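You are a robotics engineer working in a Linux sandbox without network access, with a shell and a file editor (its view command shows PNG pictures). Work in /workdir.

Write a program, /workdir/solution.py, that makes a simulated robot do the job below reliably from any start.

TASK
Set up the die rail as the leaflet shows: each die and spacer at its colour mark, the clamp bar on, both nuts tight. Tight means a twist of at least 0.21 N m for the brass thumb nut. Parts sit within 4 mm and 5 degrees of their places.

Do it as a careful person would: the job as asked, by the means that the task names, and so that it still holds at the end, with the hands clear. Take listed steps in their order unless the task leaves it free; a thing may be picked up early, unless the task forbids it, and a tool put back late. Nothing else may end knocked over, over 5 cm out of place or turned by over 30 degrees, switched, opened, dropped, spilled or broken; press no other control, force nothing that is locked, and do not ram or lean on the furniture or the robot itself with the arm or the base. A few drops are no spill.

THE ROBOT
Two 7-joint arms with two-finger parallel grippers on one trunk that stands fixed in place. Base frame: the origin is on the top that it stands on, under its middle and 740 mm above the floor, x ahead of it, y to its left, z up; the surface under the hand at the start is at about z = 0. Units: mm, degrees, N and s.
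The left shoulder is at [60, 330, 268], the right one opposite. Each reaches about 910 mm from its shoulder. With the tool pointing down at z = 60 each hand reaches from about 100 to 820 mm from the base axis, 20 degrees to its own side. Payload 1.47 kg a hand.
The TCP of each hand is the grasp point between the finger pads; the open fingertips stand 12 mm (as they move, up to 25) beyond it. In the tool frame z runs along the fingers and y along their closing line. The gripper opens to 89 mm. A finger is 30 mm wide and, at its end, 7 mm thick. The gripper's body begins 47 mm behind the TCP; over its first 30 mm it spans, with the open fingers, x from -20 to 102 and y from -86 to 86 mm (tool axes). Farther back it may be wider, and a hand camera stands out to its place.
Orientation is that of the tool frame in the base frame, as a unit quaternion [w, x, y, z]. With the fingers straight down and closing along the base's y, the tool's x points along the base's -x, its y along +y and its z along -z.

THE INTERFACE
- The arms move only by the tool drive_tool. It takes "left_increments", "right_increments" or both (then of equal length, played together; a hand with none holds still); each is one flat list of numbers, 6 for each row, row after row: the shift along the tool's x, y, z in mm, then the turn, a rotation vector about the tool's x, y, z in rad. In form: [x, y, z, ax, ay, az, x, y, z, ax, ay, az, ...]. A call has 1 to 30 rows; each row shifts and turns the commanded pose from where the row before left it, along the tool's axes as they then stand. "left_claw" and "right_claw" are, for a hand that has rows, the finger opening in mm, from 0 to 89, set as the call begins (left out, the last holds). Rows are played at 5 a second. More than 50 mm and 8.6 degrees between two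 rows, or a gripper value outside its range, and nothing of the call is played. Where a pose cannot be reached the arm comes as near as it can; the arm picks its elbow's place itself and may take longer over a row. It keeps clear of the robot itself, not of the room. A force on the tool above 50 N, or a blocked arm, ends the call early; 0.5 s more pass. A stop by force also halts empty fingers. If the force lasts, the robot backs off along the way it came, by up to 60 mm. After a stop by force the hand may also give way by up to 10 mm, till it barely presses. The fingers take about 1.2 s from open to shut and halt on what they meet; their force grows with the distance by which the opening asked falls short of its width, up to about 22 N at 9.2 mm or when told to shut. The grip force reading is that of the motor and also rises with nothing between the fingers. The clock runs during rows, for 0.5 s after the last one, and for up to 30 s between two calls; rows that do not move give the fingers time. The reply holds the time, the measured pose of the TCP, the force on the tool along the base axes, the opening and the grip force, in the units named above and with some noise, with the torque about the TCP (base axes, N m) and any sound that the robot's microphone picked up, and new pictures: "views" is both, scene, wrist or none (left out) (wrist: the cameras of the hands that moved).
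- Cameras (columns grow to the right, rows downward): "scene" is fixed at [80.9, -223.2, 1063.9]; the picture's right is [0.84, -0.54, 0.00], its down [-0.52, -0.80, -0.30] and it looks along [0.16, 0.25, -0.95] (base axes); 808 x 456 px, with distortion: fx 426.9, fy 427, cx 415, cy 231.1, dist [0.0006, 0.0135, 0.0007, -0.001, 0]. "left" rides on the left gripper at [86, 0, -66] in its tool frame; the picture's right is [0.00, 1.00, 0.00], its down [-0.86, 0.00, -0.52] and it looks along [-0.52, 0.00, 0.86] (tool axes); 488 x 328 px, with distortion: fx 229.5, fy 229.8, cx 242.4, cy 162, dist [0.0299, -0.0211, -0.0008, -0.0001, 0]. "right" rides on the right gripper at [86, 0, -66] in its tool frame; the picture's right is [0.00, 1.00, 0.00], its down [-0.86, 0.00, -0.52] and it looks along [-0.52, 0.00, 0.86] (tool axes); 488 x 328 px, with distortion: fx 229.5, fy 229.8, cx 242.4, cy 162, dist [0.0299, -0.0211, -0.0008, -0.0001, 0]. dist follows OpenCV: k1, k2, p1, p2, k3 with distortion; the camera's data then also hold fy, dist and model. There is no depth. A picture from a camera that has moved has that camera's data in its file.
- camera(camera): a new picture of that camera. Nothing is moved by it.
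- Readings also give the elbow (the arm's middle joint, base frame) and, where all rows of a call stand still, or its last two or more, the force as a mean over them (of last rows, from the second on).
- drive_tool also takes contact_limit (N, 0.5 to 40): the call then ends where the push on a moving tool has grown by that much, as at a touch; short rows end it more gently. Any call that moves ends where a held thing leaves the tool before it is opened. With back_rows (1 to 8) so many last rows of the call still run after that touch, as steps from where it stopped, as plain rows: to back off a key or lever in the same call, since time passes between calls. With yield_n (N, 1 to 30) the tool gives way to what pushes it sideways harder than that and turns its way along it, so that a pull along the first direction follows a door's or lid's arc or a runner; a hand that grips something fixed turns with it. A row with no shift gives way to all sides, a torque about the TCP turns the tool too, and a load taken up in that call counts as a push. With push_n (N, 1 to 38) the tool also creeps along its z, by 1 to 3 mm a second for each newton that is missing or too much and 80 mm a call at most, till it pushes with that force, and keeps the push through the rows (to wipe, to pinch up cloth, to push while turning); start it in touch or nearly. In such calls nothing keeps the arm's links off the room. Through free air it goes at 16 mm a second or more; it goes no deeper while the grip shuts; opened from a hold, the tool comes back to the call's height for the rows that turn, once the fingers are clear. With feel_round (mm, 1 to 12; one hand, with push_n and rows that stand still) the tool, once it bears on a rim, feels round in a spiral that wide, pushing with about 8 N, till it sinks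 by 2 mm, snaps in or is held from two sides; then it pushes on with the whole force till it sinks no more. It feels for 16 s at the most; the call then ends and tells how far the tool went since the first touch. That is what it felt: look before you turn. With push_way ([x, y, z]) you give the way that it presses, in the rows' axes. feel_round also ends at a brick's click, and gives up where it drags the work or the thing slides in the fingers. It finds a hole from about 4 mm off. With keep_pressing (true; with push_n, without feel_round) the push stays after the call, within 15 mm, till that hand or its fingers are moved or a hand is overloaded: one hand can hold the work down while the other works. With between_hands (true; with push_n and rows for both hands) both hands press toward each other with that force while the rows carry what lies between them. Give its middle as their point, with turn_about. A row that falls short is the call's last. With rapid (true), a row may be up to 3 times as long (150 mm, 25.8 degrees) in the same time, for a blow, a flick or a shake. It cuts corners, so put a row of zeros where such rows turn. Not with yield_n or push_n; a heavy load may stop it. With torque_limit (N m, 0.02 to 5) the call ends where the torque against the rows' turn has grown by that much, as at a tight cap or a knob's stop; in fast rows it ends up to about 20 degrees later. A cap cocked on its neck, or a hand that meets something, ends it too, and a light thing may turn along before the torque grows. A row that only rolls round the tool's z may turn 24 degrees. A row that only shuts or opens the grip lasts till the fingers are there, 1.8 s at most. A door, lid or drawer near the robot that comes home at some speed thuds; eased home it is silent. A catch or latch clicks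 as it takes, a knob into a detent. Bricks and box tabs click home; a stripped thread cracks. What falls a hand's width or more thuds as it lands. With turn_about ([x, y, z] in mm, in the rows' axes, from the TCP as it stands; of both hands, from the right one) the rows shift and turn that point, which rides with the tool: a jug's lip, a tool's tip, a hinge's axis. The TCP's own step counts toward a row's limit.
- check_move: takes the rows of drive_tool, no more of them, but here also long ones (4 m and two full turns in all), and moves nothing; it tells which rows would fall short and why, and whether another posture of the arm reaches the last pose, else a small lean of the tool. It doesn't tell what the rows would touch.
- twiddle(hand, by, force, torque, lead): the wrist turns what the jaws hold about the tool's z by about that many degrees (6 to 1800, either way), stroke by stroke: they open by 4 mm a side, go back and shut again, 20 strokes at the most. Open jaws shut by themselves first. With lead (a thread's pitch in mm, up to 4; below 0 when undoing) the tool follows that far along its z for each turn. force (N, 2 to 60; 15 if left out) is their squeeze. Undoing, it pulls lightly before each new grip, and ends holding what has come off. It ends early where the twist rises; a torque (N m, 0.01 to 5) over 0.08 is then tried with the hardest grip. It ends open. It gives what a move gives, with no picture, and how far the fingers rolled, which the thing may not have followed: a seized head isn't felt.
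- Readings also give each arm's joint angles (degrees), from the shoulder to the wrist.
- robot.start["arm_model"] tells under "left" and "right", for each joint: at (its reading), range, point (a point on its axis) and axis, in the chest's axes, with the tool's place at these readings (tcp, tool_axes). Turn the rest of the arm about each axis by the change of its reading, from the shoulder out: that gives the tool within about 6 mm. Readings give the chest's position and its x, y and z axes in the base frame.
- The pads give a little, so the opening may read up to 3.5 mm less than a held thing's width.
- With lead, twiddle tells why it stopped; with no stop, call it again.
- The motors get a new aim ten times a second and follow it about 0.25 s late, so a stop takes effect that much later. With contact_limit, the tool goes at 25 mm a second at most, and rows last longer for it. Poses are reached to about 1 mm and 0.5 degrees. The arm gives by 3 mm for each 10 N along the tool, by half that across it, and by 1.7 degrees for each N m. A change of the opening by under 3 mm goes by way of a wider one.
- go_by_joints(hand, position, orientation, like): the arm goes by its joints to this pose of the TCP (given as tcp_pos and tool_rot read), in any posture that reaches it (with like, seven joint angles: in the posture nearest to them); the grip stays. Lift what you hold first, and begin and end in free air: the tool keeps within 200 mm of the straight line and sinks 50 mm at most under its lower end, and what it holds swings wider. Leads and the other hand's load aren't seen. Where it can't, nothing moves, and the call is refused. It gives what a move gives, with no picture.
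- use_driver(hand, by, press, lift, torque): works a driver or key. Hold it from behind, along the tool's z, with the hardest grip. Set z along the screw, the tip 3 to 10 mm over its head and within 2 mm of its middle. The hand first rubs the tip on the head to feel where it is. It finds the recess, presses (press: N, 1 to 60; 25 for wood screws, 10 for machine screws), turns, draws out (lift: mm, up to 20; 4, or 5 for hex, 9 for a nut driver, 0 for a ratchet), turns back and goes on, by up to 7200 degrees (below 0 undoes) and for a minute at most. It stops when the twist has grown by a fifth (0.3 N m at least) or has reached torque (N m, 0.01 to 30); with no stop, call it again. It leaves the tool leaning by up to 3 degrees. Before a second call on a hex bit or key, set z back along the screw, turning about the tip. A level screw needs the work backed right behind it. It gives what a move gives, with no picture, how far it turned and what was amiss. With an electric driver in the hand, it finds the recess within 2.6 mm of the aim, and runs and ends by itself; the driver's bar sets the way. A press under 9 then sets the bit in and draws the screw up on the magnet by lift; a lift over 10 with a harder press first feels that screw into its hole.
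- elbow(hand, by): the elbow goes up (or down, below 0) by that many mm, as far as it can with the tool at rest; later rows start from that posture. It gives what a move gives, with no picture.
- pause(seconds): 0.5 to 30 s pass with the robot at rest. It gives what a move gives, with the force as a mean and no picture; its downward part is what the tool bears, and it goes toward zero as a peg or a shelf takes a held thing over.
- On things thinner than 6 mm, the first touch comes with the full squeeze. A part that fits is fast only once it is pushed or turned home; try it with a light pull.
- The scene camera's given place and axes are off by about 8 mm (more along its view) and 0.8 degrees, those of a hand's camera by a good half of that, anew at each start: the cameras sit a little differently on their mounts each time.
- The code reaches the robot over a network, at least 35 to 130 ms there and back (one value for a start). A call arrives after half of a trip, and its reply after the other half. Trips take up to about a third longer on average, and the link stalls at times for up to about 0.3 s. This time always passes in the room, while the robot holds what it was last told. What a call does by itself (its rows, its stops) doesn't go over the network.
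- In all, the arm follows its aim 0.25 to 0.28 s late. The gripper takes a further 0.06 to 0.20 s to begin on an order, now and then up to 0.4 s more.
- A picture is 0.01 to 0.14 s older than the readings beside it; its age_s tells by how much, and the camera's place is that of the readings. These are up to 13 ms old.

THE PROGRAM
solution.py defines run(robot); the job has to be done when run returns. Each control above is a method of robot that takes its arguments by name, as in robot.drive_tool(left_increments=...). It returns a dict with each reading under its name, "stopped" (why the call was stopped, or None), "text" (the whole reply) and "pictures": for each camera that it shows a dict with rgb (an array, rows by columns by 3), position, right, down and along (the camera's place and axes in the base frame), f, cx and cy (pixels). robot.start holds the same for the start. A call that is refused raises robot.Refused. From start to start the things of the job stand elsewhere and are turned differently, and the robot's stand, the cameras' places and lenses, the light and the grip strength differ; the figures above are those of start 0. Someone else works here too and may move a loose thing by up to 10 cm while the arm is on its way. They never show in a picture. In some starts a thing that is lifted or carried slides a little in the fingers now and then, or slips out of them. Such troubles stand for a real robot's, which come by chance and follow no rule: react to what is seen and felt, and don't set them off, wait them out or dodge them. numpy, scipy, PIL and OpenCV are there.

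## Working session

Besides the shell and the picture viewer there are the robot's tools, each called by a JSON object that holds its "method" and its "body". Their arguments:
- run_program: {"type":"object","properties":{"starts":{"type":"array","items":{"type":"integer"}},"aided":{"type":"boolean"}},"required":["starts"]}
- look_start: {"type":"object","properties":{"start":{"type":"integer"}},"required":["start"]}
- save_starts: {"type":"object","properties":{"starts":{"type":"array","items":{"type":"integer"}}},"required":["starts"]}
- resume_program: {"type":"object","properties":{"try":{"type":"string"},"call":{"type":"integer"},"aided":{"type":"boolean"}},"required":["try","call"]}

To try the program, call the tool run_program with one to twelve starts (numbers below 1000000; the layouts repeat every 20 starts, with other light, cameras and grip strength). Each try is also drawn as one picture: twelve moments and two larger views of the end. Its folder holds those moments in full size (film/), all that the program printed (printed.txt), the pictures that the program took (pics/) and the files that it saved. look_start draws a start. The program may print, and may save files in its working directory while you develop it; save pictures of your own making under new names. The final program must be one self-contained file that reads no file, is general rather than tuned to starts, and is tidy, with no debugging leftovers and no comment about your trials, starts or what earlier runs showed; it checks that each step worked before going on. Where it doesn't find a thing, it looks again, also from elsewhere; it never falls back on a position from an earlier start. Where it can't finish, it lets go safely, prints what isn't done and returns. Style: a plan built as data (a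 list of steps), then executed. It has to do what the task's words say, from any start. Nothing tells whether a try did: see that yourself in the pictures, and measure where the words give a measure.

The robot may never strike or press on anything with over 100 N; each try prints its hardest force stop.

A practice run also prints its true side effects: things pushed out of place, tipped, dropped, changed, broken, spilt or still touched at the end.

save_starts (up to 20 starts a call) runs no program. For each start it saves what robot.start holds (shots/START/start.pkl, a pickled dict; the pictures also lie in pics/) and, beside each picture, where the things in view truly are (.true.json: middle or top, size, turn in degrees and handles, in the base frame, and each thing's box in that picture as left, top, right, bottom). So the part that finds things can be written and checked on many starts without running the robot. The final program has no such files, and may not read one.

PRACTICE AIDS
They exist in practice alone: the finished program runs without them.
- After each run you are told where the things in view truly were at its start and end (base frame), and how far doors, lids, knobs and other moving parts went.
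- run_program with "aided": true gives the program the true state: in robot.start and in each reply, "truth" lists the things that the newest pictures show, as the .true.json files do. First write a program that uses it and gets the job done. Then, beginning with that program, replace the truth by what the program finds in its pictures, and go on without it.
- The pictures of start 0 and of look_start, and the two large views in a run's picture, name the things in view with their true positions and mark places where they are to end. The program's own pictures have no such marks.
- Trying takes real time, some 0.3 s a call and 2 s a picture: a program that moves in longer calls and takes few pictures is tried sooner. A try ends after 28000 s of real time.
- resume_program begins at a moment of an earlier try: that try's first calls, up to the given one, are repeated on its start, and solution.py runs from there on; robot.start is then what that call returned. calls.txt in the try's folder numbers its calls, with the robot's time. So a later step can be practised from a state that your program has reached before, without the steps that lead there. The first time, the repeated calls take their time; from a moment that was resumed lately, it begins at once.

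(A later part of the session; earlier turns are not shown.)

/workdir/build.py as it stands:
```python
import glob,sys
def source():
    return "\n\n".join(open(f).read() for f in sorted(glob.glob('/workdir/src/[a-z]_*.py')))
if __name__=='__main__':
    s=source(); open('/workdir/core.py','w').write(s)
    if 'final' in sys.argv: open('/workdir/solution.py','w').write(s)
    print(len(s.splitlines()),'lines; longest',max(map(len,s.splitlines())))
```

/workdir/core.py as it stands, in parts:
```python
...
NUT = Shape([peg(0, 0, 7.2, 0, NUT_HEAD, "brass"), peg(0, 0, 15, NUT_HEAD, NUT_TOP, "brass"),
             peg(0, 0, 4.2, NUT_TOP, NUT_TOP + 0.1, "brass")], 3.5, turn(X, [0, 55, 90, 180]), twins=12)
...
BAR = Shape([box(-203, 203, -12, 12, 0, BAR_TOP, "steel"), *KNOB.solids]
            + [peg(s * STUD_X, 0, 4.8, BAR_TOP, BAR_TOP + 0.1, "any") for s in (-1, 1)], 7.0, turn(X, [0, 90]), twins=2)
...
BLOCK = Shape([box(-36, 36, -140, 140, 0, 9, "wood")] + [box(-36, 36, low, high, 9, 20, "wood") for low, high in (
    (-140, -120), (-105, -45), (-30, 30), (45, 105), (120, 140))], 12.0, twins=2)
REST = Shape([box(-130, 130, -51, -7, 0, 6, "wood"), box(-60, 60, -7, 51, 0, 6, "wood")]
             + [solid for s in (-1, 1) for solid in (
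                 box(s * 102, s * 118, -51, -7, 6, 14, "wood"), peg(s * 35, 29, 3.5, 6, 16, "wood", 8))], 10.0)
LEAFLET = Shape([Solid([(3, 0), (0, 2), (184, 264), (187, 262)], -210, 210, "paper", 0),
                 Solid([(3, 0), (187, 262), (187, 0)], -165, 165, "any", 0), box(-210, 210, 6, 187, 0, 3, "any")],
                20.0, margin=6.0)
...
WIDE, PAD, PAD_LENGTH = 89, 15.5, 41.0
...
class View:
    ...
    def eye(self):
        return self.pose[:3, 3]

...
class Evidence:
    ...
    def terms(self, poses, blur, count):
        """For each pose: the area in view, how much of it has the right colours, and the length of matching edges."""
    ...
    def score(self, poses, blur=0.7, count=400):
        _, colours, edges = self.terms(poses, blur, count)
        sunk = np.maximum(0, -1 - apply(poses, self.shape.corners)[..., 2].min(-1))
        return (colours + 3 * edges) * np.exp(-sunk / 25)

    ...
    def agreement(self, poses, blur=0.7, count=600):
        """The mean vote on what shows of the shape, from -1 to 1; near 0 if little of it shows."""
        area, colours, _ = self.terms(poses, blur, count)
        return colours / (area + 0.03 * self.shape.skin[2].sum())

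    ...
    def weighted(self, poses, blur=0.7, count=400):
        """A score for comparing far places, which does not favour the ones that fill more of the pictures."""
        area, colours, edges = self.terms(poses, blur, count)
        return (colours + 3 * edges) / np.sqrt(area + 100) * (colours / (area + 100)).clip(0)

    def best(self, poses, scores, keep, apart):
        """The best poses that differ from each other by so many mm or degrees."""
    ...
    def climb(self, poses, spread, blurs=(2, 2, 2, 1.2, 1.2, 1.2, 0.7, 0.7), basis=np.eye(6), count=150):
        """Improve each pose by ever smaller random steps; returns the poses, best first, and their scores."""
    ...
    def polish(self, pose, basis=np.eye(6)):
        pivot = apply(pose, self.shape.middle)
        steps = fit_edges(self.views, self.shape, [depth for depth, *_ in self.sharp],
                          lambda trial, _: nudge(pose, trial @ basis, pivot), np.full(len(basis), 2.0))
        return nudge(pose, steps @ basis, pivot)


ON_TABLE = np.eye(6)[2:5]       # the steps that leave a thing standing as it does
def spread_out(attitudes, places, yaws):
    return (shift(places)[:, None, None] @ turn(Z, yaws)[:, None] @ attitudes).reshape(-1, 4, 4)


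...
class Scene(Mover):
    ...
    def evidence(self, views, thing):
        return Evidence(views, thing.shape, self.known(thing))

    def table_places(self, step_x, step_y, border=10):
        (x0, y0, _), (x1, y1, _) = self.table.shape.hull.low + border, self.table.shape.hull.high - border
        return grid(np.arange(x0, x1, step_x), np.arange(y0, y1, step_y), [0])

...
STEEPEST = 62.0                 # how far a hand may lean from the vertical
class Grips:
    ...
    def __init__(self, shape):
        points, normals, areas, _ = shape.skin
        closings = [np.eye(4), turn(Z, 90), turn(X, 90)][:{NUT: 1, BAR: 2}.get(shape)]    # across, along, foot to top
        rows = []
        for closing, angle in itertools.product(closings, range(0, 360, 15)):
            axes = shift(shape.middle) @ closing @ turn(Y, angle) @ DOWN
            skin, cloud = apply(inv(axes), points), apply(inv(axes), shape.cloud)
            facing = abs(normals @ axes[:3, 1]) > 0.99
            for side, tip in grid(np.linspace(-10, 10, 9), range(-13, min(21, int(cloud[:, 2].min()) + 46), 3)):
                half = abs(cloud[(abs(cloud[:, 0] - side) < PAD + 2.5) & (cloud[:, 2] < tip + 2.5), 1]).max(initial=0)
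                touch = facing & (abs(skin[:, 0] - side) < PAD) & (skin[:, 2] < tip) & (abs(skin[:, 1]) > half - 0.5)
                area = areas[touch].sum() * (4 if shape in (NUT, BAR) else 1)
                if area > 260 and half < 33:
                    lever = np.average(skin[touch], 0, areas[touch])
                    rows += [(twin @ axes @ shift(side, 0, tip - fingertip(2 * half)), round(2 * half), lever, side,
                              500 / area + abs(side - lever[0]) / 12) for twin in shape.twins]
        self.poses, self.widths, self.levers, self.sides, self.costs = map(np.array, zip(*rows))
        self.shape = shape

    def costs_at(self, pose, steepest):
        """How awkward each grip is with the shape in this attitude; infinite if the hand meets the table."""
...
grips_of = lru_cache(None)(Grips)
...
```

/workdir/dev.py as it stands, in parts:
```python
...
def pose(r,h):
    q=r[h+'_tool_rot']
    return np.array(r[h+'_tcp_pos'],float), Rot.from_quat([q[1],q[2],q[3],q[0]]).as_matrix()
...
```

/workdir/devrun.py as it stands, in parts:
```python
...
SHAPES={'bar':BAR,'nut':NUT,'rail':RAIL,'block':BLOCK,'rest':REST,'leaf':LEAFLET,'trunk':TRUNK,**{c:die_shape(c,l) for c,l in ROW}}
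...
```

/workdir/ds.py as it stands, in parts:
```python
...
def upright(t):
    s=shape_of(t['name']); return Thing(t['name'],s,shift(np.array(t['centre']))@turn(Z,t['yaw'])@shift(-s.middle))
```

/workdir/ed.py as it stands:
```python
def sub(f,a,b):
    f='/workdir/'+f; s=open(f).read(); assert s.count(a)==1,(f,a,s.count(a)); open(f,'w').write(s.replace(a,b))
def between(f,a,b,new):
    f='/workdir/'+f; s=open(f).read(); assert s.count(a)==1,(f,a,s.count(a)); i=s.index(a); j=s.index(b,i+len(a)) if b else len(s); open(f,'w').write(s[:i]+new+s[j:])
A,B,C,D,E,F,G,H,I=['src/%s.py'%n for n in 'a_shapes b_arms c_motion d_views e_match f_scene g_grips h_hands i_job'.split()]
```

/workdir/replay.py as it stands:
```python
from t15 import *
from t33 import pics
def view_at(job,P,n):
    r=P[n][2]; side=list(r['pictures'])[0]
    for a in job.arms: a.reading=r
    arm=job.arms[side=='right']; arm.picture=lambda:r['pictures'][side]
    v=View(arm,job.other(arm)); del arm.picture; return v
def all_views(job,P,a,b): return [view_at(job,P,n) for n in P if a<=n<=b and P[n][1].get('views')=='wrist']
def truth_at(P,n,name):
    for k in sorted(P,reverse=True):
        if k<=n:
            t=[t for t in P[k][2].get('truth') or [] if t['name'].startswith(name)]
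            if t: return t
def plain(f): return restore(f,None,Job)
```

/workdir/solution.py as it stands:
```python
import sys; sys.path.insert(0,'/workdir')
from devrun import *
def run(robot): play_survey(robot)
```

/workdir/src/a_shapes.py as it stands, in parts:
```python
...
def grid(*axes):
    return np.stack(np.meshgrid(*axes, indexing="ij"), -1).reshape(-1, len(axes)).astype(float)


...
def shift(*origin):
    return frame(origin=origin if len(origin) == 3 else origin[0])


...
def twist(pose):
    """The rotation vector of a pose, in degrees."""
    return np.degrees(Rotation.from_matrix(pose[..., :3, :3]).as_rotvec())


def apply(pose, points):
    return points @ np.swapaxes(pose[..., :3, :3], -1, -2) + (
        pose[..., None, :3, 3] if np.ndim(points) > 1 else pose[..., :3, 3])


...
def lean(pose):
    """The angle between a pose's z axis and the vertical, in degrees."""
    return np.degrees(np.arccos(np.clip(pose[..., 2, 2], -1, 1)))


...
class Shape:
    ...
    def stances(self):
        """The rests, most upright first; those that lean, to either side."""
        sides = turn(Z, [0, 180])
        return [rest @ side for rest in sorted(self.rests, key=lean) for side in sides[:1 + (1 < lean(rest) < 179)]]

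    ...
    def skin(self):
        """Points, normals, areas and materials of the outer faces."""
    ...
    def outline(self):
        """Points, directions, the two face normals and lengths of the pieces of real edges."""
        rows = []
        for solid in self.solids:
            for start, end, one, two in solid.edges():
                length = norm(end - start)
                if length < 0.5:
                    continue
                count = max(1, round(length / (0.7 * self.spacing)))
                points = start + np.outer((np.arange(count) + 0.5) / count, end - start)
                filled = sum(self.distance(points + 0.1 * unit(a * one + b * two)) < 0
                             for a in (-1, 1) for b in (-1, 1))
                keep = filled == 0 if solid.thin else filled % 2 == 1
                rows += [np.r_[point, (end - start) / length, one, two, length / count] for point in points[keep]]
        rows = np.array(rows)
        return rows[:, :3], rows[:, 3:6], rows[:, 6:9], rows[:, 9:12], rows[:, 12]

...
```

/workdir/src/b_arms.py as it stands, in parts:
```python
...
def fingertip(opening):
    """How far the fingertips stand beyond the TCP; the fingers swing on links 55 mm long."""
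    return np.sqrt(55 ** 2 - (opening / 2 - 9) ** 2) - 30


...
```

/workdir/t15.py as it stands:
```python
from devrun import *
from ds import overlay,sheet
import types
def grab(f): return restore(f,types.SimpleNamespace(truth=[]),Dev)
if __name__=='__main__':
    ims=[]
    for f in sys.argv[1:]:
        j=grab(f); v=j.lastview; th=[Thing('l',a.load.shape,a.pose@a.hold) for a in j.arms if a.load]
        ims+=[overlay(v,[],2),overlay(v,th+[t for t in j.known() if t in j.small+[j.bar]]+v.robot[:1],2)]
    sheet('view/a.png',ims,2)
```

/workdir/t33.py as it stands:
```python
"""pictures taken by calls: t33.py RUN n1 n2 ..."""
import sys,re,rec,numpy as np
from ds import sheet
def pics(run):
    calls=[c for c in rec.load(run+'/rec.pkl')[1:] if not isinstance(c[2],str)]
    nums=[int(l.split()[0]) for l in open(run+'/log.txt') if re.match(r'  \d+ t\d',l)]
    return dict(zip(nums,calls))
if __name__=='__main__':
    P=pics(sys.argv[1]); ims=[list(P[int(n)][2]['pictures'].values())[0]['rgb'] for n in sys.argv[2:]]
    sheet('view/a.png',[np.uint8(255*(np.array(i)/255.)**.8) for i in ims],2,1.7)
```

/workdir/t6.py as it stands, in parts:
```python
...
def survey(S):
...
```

View /workdir/view/a.png

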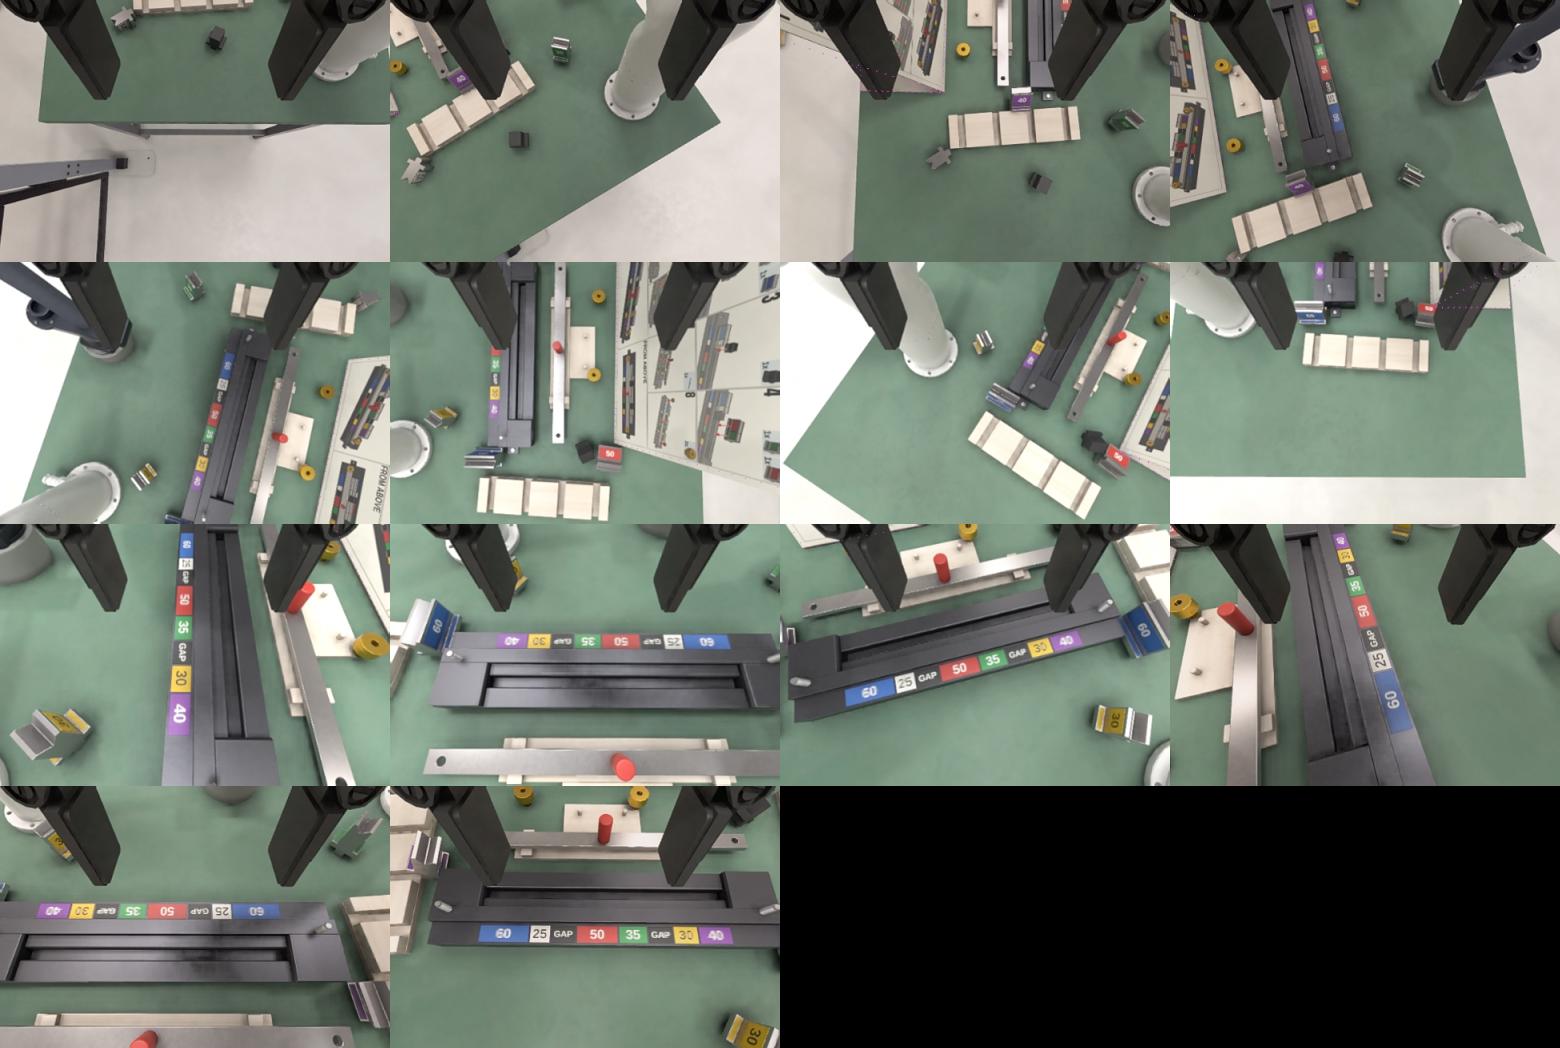

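```bash
cd /workdir; export OMP_NUM_THREADS=1 OPENBLAS_NUM_THREADS=1; grep -vE "^  [0-9]+ t" runs/046_start124/log.txt | head -24 | cut -c1-200; cat > t45.py <<'EOF'
from replay import *
from ds import upright
for f in sorted(glob.glob('runs/*/survey.pkl'))[int(sys.argv[1])::2]:
    job=plain(f); views=job.survey_views
    tr=upright([t for t in job.truth if t['name']=='leaflet'][0]); tr.pose[2,3]=0
    thing=job.large[1]; job.bar.pose=upright([t for t in job.truth if t['name']=='clamp bar'][0]).pose
    ev=job.evidence(views,thing)
    places, yaws = job.table_places(11, 30), twist(job.rail.pose)[2] + np.arange(-24, 25, 6)
    poses = spread_out(ev.shape.rests[:1], places, yaws)
    d=norm(apply(poses,LEAFLET.corners)-apply(tr.pose,LEAFLET.corners),axis=-1).max(1)
    s=ev.score(poses,4,30); o=np.argsort(-s); r1=np.flatnonzero(d[o]<25)[:3]
    w=ev.weighted(poses[o[:2500]],4,200); o2=o[:2500][np.argsort(-w)]; r2=np.flatnonzero(d[o2]<25)[:3]
    print(f[5:17],len(poses),r1,r2,'agree %.2f'%ev.agreement(tr.pose[None])[0],ev.terms(tr.pose[None],.7,600)[:,0].round(),len(LEAFLET.skin[0]),len(LEAFLET.outline[0]),flush=True)
EOF
python3 t45.py 0 > tmp/o0 & python3 t45.py 1 > tmp/o1; wait; cat tmp/o0 tmp/o1 | sort
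```

```text
STEP survey () 0
IDENT [ 257. -345.   26.] blue die -> ['blue die at [ 257.2 -344.8   26.3] yaw 179.6 lean 0.0 | err [-0.8  0.2  0.3] dyaw -0.4 tilt 0']
IDENT [572.  39.  32.] red die -> []
IDENT [556.   8.  23.] purple die -> ['red die at [543.2   5.8  54.8] yaw -83.9 lean 52.2 | err [ 23.2 352.8  36.8] dyaw -75.9 tilt 103']
IDENT [151. 169.  27.] green die -> ['green die at [152.4 168.3  25.6] yaw -41.7 lean 0.0 | err [-0.6  0.3 -0.4] dyaw 0.3 tilt 0']
IDENT [331. 302.  21.] spacer -> ['spacer at [330.9 301.5  20.1] yaw 64.8 lean 0.0 | err [-0.1 -0.5  0.1] dyaw -0.2 tilt 0']
IDENT [ 471. -330.   21.] spacer -> ['spacer at [ 468.9 -330.1   19.6] yaw 23.6 lean 34.0 | err [-0.1 -0.1  0.6] dyaw 0.6 tilt 34']
   REFUSED go_by_joints right position=[164.4, -230.1, 116.5] it found no way there; nothing moved [ 21. -72.  35. 177.  27.  80. -51.]
IDENT [ 158. -256.   23.] yellow die -> ['yellow die at [ 162.7 -260.2   26.7] yaw -34.8 lean 0.0 | err [-0.3 -0.2  0.7] dyaw 0.2 tilt 0']
IDENT [ 546. -114.   20.] white die -> []
IDENT [ 488. -165.   17.] thumb nut -> ['thumb nut at [ 486.9 -165.    16.8] yaw 79.2 lean 0.0 | err [-0.1 -0.  -0.2] dyaw -70.8 tilt 0']
IDENT [497.  13.  12.] thumb nut -> ['thumb nut at [497.8  13.3   9.4] yaw -16.2 lean 0.0 | err [ 0.8  0.3 -1.6] dyaw 74.8 tilt 0']
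IDENT [372. 118.  33.] purple die -> ['purple die at [373.9 125.9  24.5] yaw 4.2 lean 35.8 | err [-0.1 -0.1 -0.5] dyaw 0.2 tilt 36']
IDENT [548. -66.  27.] white die -> []
IDENT [553.  81.  28.] white die -> []
IDENT [ 540. -269.   22.] white die -> []
IDENT [542. 260.  22.] white die -> ['white die at [544.7 250.6  12.3] yaw -5.1 lean 89.8 | err [-0.3 -0.4 -0.7] dyaw -2.1 tilt 90']
clamp bar at [ 409.7 -110.    35.2] yaw -89.9 lean 0.0 | err [-0.3  0.  -0.8] dyaw 0.1 tilt 0
leaflet at [655.6 -94.5 132. ] yaw -80.5 lean 0.0 | err [22.6 12.5 -1. ] dyaw 10.5 tilt 0
die block at [385.8 183.6  10. ] yaw -85.6 lean 0.0 | err [-0.2 -0.4  0. ] dyaw 0.4 tilt 0
die block at [ 379.8 -432.5   10. ] yaw -93.3 lean 0.0 | err [-0.2 -0.5  0. ] dyaw -0.3 tilt 0
bar rest at [ 438.6 -110.1    8. ] yaw -89.9 lean 0.0 | err [-0.4 -0.1  0. ] dyaw 0.1 tilt 0
STEP seat (0,) 1
TAKE blue die at [ 552.7 -268.5   29.3] yaw -89.8 lean 19.9 | err [294.7  76.5   3.3] dyaw -89.8 tilt 0 right c5.1 w60 open[76 76] lean 19>0 g[ 0.  0. 24.] goal [324.52   9.28  14.  ]
022_start2/s 25272 [ 93 135 190] [0 5 6] agree 0.53 [64688. 41410.   790.] 1204 404
022_start3/s 25272 [101 119 142] [0 1 6] agree 0.52 [63104. 39544.   648.] 1204 404
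026_start4/s 25920 [107 199 324] [ 9 27 65] agree 0.49 [64107. 38276.   593.] 1204 404
026_start5/s 24921 [106 110 209] [1 2 7] agree 0.52 [66506. 41636.   814.] 1204 404
026_start6/s 24921 [114 150 152] [ 0  5 13] agree 0.51 [89193. 52583.   969.] 1204 404
026_start7/s 25272 [ 51 158 168] [ 1  4 30] agree 0.53 [67321. 42795.   899.] 1204 404
030_start14/ 24921 [ 61 149 185] [0 1 5] agree 0.53 [86253. 53046.   841.] 1204 404
030_start19/ 24921 [ 68  92 136] [ 0  1 50] agree 0.53 [86888. 52839.   921.] 1204 404
033_start14/ 24921 [ 31 124 190] [0 1 4] agree 0.53 [86242. 52443.   849.] 1204 404
034_start0/s 25272 [ 85 201 339] [ 1 10 48] agree 0.52 [63307. 40174.  1088.] 1204 404
043_start83/ 24921 [ 54  65 111] [ 0  5 16] agree 0.53 [60774. 39070.   644.] 1204 404
046_start121 25272 [ 74 166 199] [ 0  2 14] agree 0.54 [66058. 42950.   849.] 1204 404
047_start124 25272 [ 98 176 277] [31 55 57] agree 0.47 [64465. 37002.   572.] 1204 404
047_start201 24921 [ 81 129 224] [ 0 10 21] agree 0.55 [64652. 43194.   726.] 1204 404
047_start204 25920 [103 187 281] [10 36 52] agree 0.47 [64425. 36544.   563.] 1204 404
047_start208 24921 [ 91 194 219] [ 2  6 31] agree 0.50 [68093. 40778.   598.] 1204 404
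047_start209 24921 [135 185 240] [ 4  5 21] agree 0.50 [92939. 53060.   723.] 1204 404
047_start211 25560 [ 16 118 143] [ 1  4 21] agree 0.53 [135244.  79299.   1229.] 1204 404
047_start224 25560 [104 167 217] [11 21 31] agree 0.46 [65642. 36104.   611.] 1204 404
047_start244 25272 [ 80 158 273] [10 39 64] agree 0.48 [61896. 36325.   591.] 1204 404
```

```bash
cd /workdir; export OMP_NUM_THREADS=1 OPENBLAS_NUM_THREADS=1; cat > t45.py <<'EOF'
from replay import *
from ds import upright
def find2(evidence, places, yaws):
    poses = spread_out(evidence.shape.rests[:1], places, yaws)
    poses = poses[np.argsort(-evidence.score(poses, 4, 40))[:2500]]
    poses = poses[np.argsort(-evidence.weighted(poses, 4, 200))[:500]]
    poses = evidence.best(poses, evidence.weighted(poses, 4, 1300), 6, (25, 5))
    basis = np.eye(6)[2:] if evidence.shape is BAR else ON_TABLE
    for blurs in (4, 4, 4), (2, 2, 2, 1.2, 1.2, 1.2, 0.7, 0.7):
        poses = evidence.climb(poses, np.array([0, 0, 2.5, 8, 8, 4]), blurs, basis, 1300)[0]
        poses = evidence.best(poses, evidence.weighted(poses,count=1300), 2, (5, 2))
    return poses[0],evidence.polish(poses[0], basis)
for f in sorted(glob.glob('runs/*/survey.pkl'))[int(sys.argv[1])::2]:
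    job=plain(f); views=job.survey_views
    tr=upright([t for t in job.truth if t['name']=='leaflet'][0]); tr.pose[2,3]=0
    thing=job.large[1]; job.bar.pose=upright([t for t in job.truth if t['name']=='clamp bar'][0]).pose
    ev=job.evidence(views,thing); out=[]
    for dx,dy,da in (0,0,0),(5,15,3),(3,8,1.5):
        places, yaws = job.table_places(11, 30)+(dx,dy,0), twist(job.rail.pose)[2] + np.arange(-24, 25, 6)+da
        t=time.time(); p0,p=find2(ev,places,yaws); t=time.time()-t
        out.append('%s %.1f a%.2f'%((apply(p,LEAFLET.middle)-tr.middle).round(1)[:2],twist(p@inv(tr.pose))[2],ev.agreement(p[None])[0]))
    print(f[5:17],' | '.join(out),'%.1fs'%t,flush=True)
EOF
python3 t45.py 0 > tmp/o0 & python3 t45.py 1 > tmp/o1; wait; cat tmp/o0 tmp/o1 | sort; python3 -c "
from core import *
for s in BAR,BLOCK,REST: print(len(s.skin[0]),len(s.outline[0]))"
```

```text
022_start2/s [-3.7  1.3] 1.5 a0.53 | [-3.9  1.3] 1.6 a0.53 | [-3.9  1.3] 1.6 a0.53 1.3s
022_start3/s [-1.7 -0.1] 0.1 a0.52 | [-0.6 -0.1] -0.1 a0.52 | [-1.7 -0.1] 0.1 a0.52 1.3s
026_start4/s [-2.3 -0.4] 0.0 a0.51 | [-3.1 -0.8] -0.5 a0.51 | [-2.1 -0.8] -0.1 a0.51 1.3s
026_start5/s [-2.7 -0.4] 0.4 a0.54 | [-2.7 -0.4] 0.4 a0.54 | [-2.8 -0.4] 0.4 a0.54 1.3s
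026_start6/s [-1.1  0.7] 0.4 a0.53 | [-1.1  0.7] 0.4 a0.53 | [-1.1  0.7] 0.4 a0.53 1.6s
026_start7/s [-2.4 -0.7] 0.1 a0.53 | [-2.4 -0.7] 0.1 a0.53 | [-2.4 -0.7] 0.1 a0.53 1.5s
030_start14/ [-1.6  0.1] -0.2 a0.53 | [-1.6  0.2] -0.2 a0.53 | [-1.6  0.2] -0.2 a0.53 1.5s
030_start19/ [-1.6 -0.1] 0.2 a0.53 | [-1.  -0.3] -0.1 a0.53 | [-1.6 -0.1] 0.2 a0.53 1.4s
033_start14/ [-2.   0.3] 0.4 a0.54 | [-2.6  0.1] 0.1 a0.54 | [-2.   0.3] 0.3 a0.54 1.7s
034_start0/s [-2.9  0. ] 0.1 a0.55 | [-2.8  0. ] 0.1 a0.54 | [-3.3  0.1] 0.2 a0.55 1.7s
043_start83/ [-2.8  0.1] 0.1 a0.54 | [-2.7  0.1] -0.0 a0.55 | [-2.7  0.3] -0.0 a0.55 1.6s
046_start121 [-7.1  1. ] -0.1 a0.58 | [-7.2  0.9] -0.2 a0.58 | [-3.  -6.5] -0.1 a0.56 1.5s
047_start124 [-2.3  0.4] 0.5 a0.48 | [-2.2  0.3] 0.5 a0.48 | [-2.2  0.3] 0.5 a0.48 1.6s
047_start201 [-1.6  1. ] -0.6 a0.54 | [-1.6  1. ] -0.6 a0.54 | [-1.6  1. ] -0.6 a0.54 1.4s
047_start204 [-0.8 -0.1] 0.1 a0.47 | [-0.9 -7.9] 0.1 a0.48 | [-0.9 -7.9] 0.1 a0.48 1.4s
047_start208 [-2.1 -0.4] 0.2 a0.50 | [-1.8 -0.3] 0.3 a0.50 | [-1.4 -0.3] -0.2 a0.50 1.3s
047_start209 [-0.7 -0.8] 0.3 a0.50 | [-0.8 -0.8] 0.3 a0.50 | [-0.8 -0.6] 0.2 a0.50 1.5s
047_start211 [-3.   0.4] -0.1 a0.54 | [-2.6  0.4] -0.3 a0.54 | [-3.3  0.4] 0.0 a0.54 2.2s
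047_start224 [-2.8 -0.9] -0.4 a0.48 | [-3.2 -0.9] -0.3 a0.48 | [-2.  -0.8] 0.0 a0.47 1.4s
047_start244 [-2.8 -0. ] 0.4 a0.52 | [-3.1  0. ] 0.6 a0.51 | [-3.2  0.1] 0.6 a0.52 1.3s
552 524
432 336
464 316
```

```bash
cd /workdir; export OMP_NUM_THREADS=1 OPENBLAS_NUM_THREADS=1; grep -hE "^(GONE|DRIFTED)" runs/*/log.txt | sed 's/ at .*//' | sort | uniq -c; cat > t46.py <<'EOF'
"""which turnovers have grips on the open table"""
from devrun import *
for name in ['nut','blue','white','black','red','green','yellow','purple','bar']:
    s=SHAPES[name]; g=grips_of(s); print(name,len(g.costs))
    for a in s.rests:
        out=[]
        for b in s.stances:
            c=g.costs+g.costs_at(a,STEEPEST)+g.costs_at(b,STEEPEST)
            out.append('%d:%s'%(lean(b),'%.1f(%d,w%d)'%(c.min(),np.isfinite(c).sum(),g.widths[c.argmin()]) if np.isfinite(c.min()) else '-'))
        print('   %3d ->'%lean(a),' '.join(out))
EOF
python3 t46.py
```

```text
      5 DRIFTED clamp bar
      3 DRIFTED green die
      1 DRIFTED red die
      2 DRIFTED thumb nut
      3 GONE blue die
      3 GONE clamp bar
      3 GONE green die
      4 GONE red die
      4 GONE spacer
      2 GONE thumb nut
      1 GONE white die
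      1 GONE yellow die
nut 19116
     0 -> 0:0.7(2184,w29) 54:2.1(174,w29) 54:2.1(174,w29) 89:4.4(16,w29) 89:4.4(16,w29) 179:-
    54 -> 0:2.1(174,w29) 54:1.1(457,w29) 54:- 89:1.6(180,w29) 89:- 179:-
    89 -> 0:4.4(16,w29) 54:1.6(180,w29) 54:- 89:1.1(416,w29) 89:- 179:-
   179 -> 0:- 54:- 54:- 89:- 89:- 179:1.0(432,w29)
blue 10050
     0 -> 0:0.2(2092,w24) 33:1.0(1482,w60) 33:1.0(1482,w60) 89:5.5(98,w24) 89:5.5(98,w24) 103:5.1(90,w60) 103:5.1(90,w60) 179:-
    33 -> 0:1.0(1482,w60) 33:0.5(1813,w60) 33:2.0(972,w24) 89:6.3(77,w24) 89:6.3(77,w24) 103:2.7(304,w60) 103:- 179:-
   103 -> 0:5.1(90,w60) 33:2.7(304,w60) 33:- 89:6.3(22,w52) 89:6.2(34,w52) 103:0.5(1174,w60) 103:- 179:3.3(345,w60)
    89 -> 0:5.5(98,w24) 33:6.3(77,w24) 33:6.3(77,w24) 89:0.6(1698,w52) 89:- 103:6.3(22,w52) 103:6.2(34,w52) 179:5.5(251,w40)
   179 -> 0:- 33:- 33:- 89:5.5(251,w40) 89:5.5(251,w40) 103:3.3(345,w60) 103:3.3(345,w60) 179:0.3(2636,w60)
white 9668
     0 -> 0:0.2(2208,w25) 33:1.0(1531,w25) 33:1.0(1531,w25) 89:5.5(60,w24) 89:5.5(60,w24) 103:5.1(91,w25) 103:5.1(91,w25) 179:-
    33 -> 0:1.0(1531,w25) 33:0.4(1860,w25) 33:2.1(1028,w24) 89:6.3(51,w24) 89:6.3(51,w24) 103:2.6(304,w25) 103:- 179:-
   103 -> 0:5.1(91,w25) 33:2.6(304,w25) 33:- 89:- 89:- 103:0.5(1034,w25) 103:- 179:3.2(358,w25)
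    89 -> 0:5.5(60,w24) 33:6.3(51,w24) 33:6.3(51,w24) 89:1.4(265,w52) 89:- 103:- 103:- 179:6.4(19,w40)
   179 -> 0:- 33:- 33:- 89:6.4(19,w40) 89:6.4(19,w40) 103:3.2(358,w25) 103:3.2(358,w25) 179:0.3(2520,w25)
black 11484
     0 -> 0:0.3(1758,w30) 33:1.0(1045,w30) 33:1.0(1045,w30) 89:5.9(36,w24) 89:5.9(36,w24) 109:7.0(8,w30) 109:7.0(8,w30) 179:-
    33 -> 0:1.0(1045,w30) 33:0.5(1360,w30) 33:2.3(650,w24) 89:6.6(33,w24) 89:6.6(33,w24) 109:3.0(185,w30) 109:- 179:-
   109 -> 0:7.0(8,w30) 33:3.0(185,w30) 33:- 89:6.3(12,w40) 89:5.9(12,w40) 109:0.5(1112,w30) 109:- 179:2.6(298,w30)
    89 -> 0:5.9(36,w24) 33:6.6(33,w24) 33:6.6(33,w24) 89:0.6(873,w40) 89:- 109:6.3(12,w40) 109:5.9(12,w40) 179:5.4(50,w40)
   179 -> 0:- 33:- 33:- 89:5.4(50,w40) 89:5.4(50,w40) 109:2.6(298,w30) 109:2.6(298,w30) 179:0.3(1934,w30)
red 10588
     0 -> 0:0.2(2136,w24) 33:1.0(1482,w50) 33:1.0(1482,w50) 89:5.5(106,w24) 89:5.5(106,w24) 103:5.1(91,w50) 103:5.1(91,w50) 179:-
    33 -> 0:1.0(1482,w50) 33:0.5(1811,w50) 33:2.0(972,w24) 89:6.2(75,w24) 89:6.2(75,w24) 103:2.6(304,w50) 103:- 179:-
   103 -> 0:5.1(91,w50) 33:2.6(304,w50) 33:- 89:6.2(14,w52) 89:6.1(26,w52) 103:0.5(1162,w50) 103:- 179:3.3(352,w50)
    89 -> 0:5.5(106,w24) 33:6.2(75,w24) 33:6.2(75,w24) 89:0.6(1831,w52) 89:- 103:6.2(14,w52) 103:6.1(26,w52) 179:5.2(271,w40)
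   179 -> 0:- 33:- 33:- 89:5.2(271,w40) 89:5.2(271,w40) 103:3.3(352,w50) 103:3.3(352,w50) 179:0.3(2730,w50)
green 10390
     0 -> 0:0.2(2206,w35) 33:1.0(1531,w35) 33:1.0(1531,w35) 89:5.1(103,w24) 89:5.1(103,w24) 103:5.1(91,w35) 103:5.1(91,w35) 179:-
    33 -> 0:1.0(1531,w35) 33:0.4(1860,w35) 33:2.0(1028,w24) 89:5.7(75,w24) 89:5.7(75,w24) 103:2.6(304,w35) 103:- 179:-
   103 -> 0:5.1(91,w35) 33:2.6(304,w35) 33:- 89:6.8(2,w52) 89:6.6(4,w52) 103:0.5(1117,w35) 103:- 179:3.3(357,w35)
    89 -> 0:5.1(103,w24) 33:5.7(75,w24) 33:5.7(75,w24) 89:0.9(994,w52) 89:- 103:6.8(2,w52) 103:6.6(4,w52) 179:5.7(149,w40)
   179 -> 0:- 33:- 33:- 89:5.7(149,w40) 89:5.7(149,w40) 103:3.3(357,w35) 103:3.3(357,w35) 179:0.3(2694,w35)
yellow 10194
     0 -> 0:0.2(2212,w30) 33:1.0(1523,w30) 33:1.0(1523,w30) 89:5.2(77,w24) 89:5.2(77,w24) 103:5.1(91,w30) 103:5.1(91,w30) 179:-
    33 -> 0:1.0(1523,w30) 33:0.4(1852,w30) 33:2.1(1020,w24) 89:5.8(61,w24) 89:5.8(61,w24) 103:2.6(304,w30) 103:- 179:-
   103 -> 0:5.1(91,w30) 33:2.6(304,w30) 33:- 89:- 89:- 103:0.5(1086,w30) 103:- 179:3.3(358,w30)
    89 -> 0:5.2(77,w24) 33:5.8(61,w24) 33:5.8(61,w24) 89:1.1(594,w52) 89:- 103:- 103:- 179:5.9(75,w40)
   179 -> 0:- 33:- 33:- 89:5.9(75,w40) 89:5.9(75,w40) 103:3.3(358,w30) 103:3.3(358,w30) 179:0.3(2648,w30)
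purple 10458
     0 -> 0:0.2(2152,w24) 33:1.0(1509,w40) 33:1.0(1509,w40) 89:5.2(104,w24) 89:5.2(104,w24) 103:5.1(91,w40) 103:5.1(91,w40) 179:-
    33 -> 0:1.0(1509,w40) 33:0.4(1838,w40) 33:2.0(1006,w24) 89:5.8(76,w24) 89:5.8(76,w24) 103:2.6(304,w40) 103:- 179:-
   103 -> 0:5.1(91,w40) 33:2.6(304,w40) 33:- 89:6.3(6,w52) 89:6.1(10,w52) 103:0.5(1123,w40) 103:- 179:3.3(355,w40)
    89 -> 0:5.2(104,w24) 33:5.8(76,w24) 33:5.8(76,w24) 89:0.8(1372,w52) 89:- 103:6.3(6,w52) 103:6.1(10,w52) 179:5.4(203,w40)
   179 -> 0:- 33:- 33:- 89:5.4(203,w40) 89:5.4(203,w40) 103:3.3(355,w40) 103:3.3(355,w40) 179:0.3(2688,w40)
bar 1562
     0 -> 0:0.5(1070,w17) 89:8.9(37,w17) 89:8.9(37,w17)
    89 -> 0:8.9(37,w17) 89:2.4(88,w17) 89:-
```

```bash
cd /workdir; export OMP_NUM_THREADS=1 OPENBLAS_NUM_THREADS=1; cat > t47.py <<'EOF'
from devrun import *
s=NUT; g=grips_of(s); a=s.rests[3]
for lift in 0,2,3,4,5,6:
  for b in s.stances[3:4]:
    c=g.costs+g.costs_at(a,STEEPEST)+g.costs_at(shift(0,0,lift)@b,STEEPEST)
    print(lift,np.isfinite(c).sum())
    for i in np.argsort(c)[:min(6,np.isfinite(c).sum())][::2]:
        t=a@g.poses[i]; t2=b@g.poses[i]; w=g.widths[i]
        cs=np.array([[-PAD,0,fingertip(w)],[PAD,0,fingertip(w)]])
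        print('   c%.1f own %.1f w%d lean %d>%d side %.1f corners'%(c[i],g.costs[i],w,180-lean(t),180-lean(t2),g.sides[i]),apply(t,cs).round(1).tolist(),apply(t2,cs)[:,2].round(1))
EOF
python3 t47.py
```

```text
0 0
2 0
3 0
4 0
5 1
   c5.7 own 2.1 w29 lean 60>30 side 10.0 corners [[0.0, 1.6, 3.8], [0.0, 17.1, 30.6]] [12.9 -2.6]
6 1
   c5.7 own 2.1 w29 lean 60>30 side 10.0 corners [[0.0, 1.6, 3.8], [0.0, 17.1, 30.6]] [12.9 -2.6]
```

```bash
cd /workdir; export OMP_NUM_THREADS=1 OPENBLAS_NUM_THREADS=1; cp -r src tmp/src_v2; cat > e1.py <<'EOF'
from ed import *
sub(G,"""        rows = []
        for closing, angle in""","""        sides = np.linspace(-15, 15, 25) if shape is NUT else np.linspace(-10, 10, 9)
        rows = []
        for closing, angle in""")
sub(G,"grid(np.linspace(-10, 10, 9), range(-13","grid(sides, range(-13")
EOF
python3 e1.py; python3 build.py; time python3 t47.py
```

```text
1855 lines; longest 120
0 0
2 0
3 0
4 1
   c5.6 own 1.9 w29 lean 60>30 side 8.8 corners [[0.0, 1.0, 2.7], [0.0, 16.5, 29.6]] [13.5 -2. ]
5 2
   c5.6 own 1.9 w29 lean 60>30 side 8.8 corners [[0.0, 1.0, 2.7], [0.0, 16.5, 29.6]] [13.5 -2. ]
6 3
   c5.6 own 1.9 w29 lean 60>30 side 8.8 corners [[0.0, 1.0, 2.7], [0.0, 16.5, 29.6]] [13.5 -2. ]
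   c6.1 own 2.4 w29 lean 60>30 side 11.2 corners [[0.0, 2.2, 4.9], [0.0, 17.7, 31.7]] [12.3 -3.2]
real	0m1.196s
user	0m1.061s
sys	0m0.118s
```

```bash
cd /workdir; grep -l "Fake" t*.py; for f in $(grep -l "Fake" t*.py | tail -2); do echo "## $f"; cat $f; done
```

```text
t11.py
t13.py
## t11.py
from t6 import *
for S in map(int,sys.argv[1:]):
    views,truth,arms,rail=calibrated(S); vs=[v for v in views if v.tag in('survey','rail')]
    import fake
    sc=Scene(fake.Fake(S)); sc.rail.pose=rail.pose; sc.table.shape,sc.table.pose=find_table(vs),np.eye(4); junk=[]
    close=[v for v in views if isinstance(v.tag,dict) and 'clamp' not in v.tag['name']]
    def look_round(place,distance=0):
        t=min((v.tag for v in close),key=lambda t:norm(place-t['centre']))
        if norm(place-t['centre'])>30: junk.append(place.round()); raise Trouble
        if norm(place-t['centre'])>10: print('  far',t['name'],place-t['centre'])
        return [v for v in close if v.tag==t]
    sc.look_round=look_round; t0=time.time(); sc.find_missing(vs)
    print(S,'t %.0f'%(time.time()-t0),'junk',junk,'missing',[t.name for t in sc.missing()])
    from t10 import bad
    for th in sc.large+sc.small:
        if th.pose is not None and bad(near(truth,th),th): print('   ',err(near(truth,th),th))
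## t13.py
from t10 import *
import fake,os
Arm.may_reach=lambda s,g:True
def scene(S,cls=Planner):
    views,truth,known=world(S); sc=cls(fake.Fake(S)); sc.table.shape,sc.table.pose=known[0].shape,np.eye(4); sc.rail.pose=known[2].pose
    if S in(9,12): [k for k in known if k.shape is LEAFLET][0].pose=dict(pickle.load(open(f'tmp/surv{S}.pkl','rb')))['leaflet']
    f=f'tmp/parts{S}.pkl'
    if not os.path.exists(f):
        out=[]
        for t in truth:
            if shape_of(t['name']) in SH.values():
                vs=[v for v in views if isinstance(v.tag,dict) and v.tag['name']==t['name'] and norm(np.subtract(v.tag['centre'],t['centre']))<15]
                ev=Evidence(vs,shape_of(t['name']),known); out.append((t['name'],ev.polish(find_attitude(ev,np.array(t['centre']))[0])))
        pickle.dump(out,open(f,'wb'))
    for k in known[3:]+[Thing(n,shape_of(n),p) for n,p in pickle.load(open(f,'rb'))]:
        [t for t in sc.missing() if t.shape is k.shape][0].pose=k.pose
    for a in sc.arms: a.reading=a.robot.put(a.side,a.rest_joints)
    return sc
def show(w):
    if not w: return 'NONE'
    return '%s c%.1f w%d open%s lean %d>%d g%s'%(w.arm.side[0],w.cost,w.width,np.array(w.openings),180-lean(w.thing.pose@w.grip),180-lean(w.goal@w.grip),(w.grip[:3,3]+w.grip[:3,2]*fingertip(w.width)).round(1))
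def tryturn(sc,th,goal):
    try: return sc.plan_turnover(th,goal)
    except Trouble: return None
if __name__=='__main__':
  for S in map(int,sys.argv[1:]):
    sc=scene(S); print('start',S)
    jobs=[(die_shape(*ROW[i]),shift(MARKS[i]-1.2-.1*i,0,14),{'steepest':16}) for i in range(8)]+[(BAR,shift(0,STUD_Y,WALL),{'steepest':5})]+[(NUT,shift(s*STUD_X,STUD_Y,50),dict(steepest=5,centred=True)) for s in(-1,1)]
    for shape,place,kw in jobs:
        goal=sc.rail.pose@place; th=min([t for t in sc.things if t.shape is shape and not t.fitted],key=lambda t:norm(t.middle-goal[:3,3])); t0=time.time(); txt=''
        l=lean(th.pose)
        for k in range(3):
            w=sc.plan(th,goal@shape.twins,**kw)
            if w and (w.cost<AWKWARD or k): break
            if w: txt+=' AWK[%s]'%show(w)
            w=tryturn(sc,th,goal); txt+=' TURN[%s to %s %d]'%(show(w),w and w.goal[:2,3].round(),lean(w.goal) if w else -1)
            if not w: break
            th.pose=w.goal
        if txt or not w or w.cost>6: print('  ',th.name,'%d'%l,txt,show(w),'%.1fs'%(time.time()-t0),flush=True)
        th.pose=goal; th.fitted=True
```

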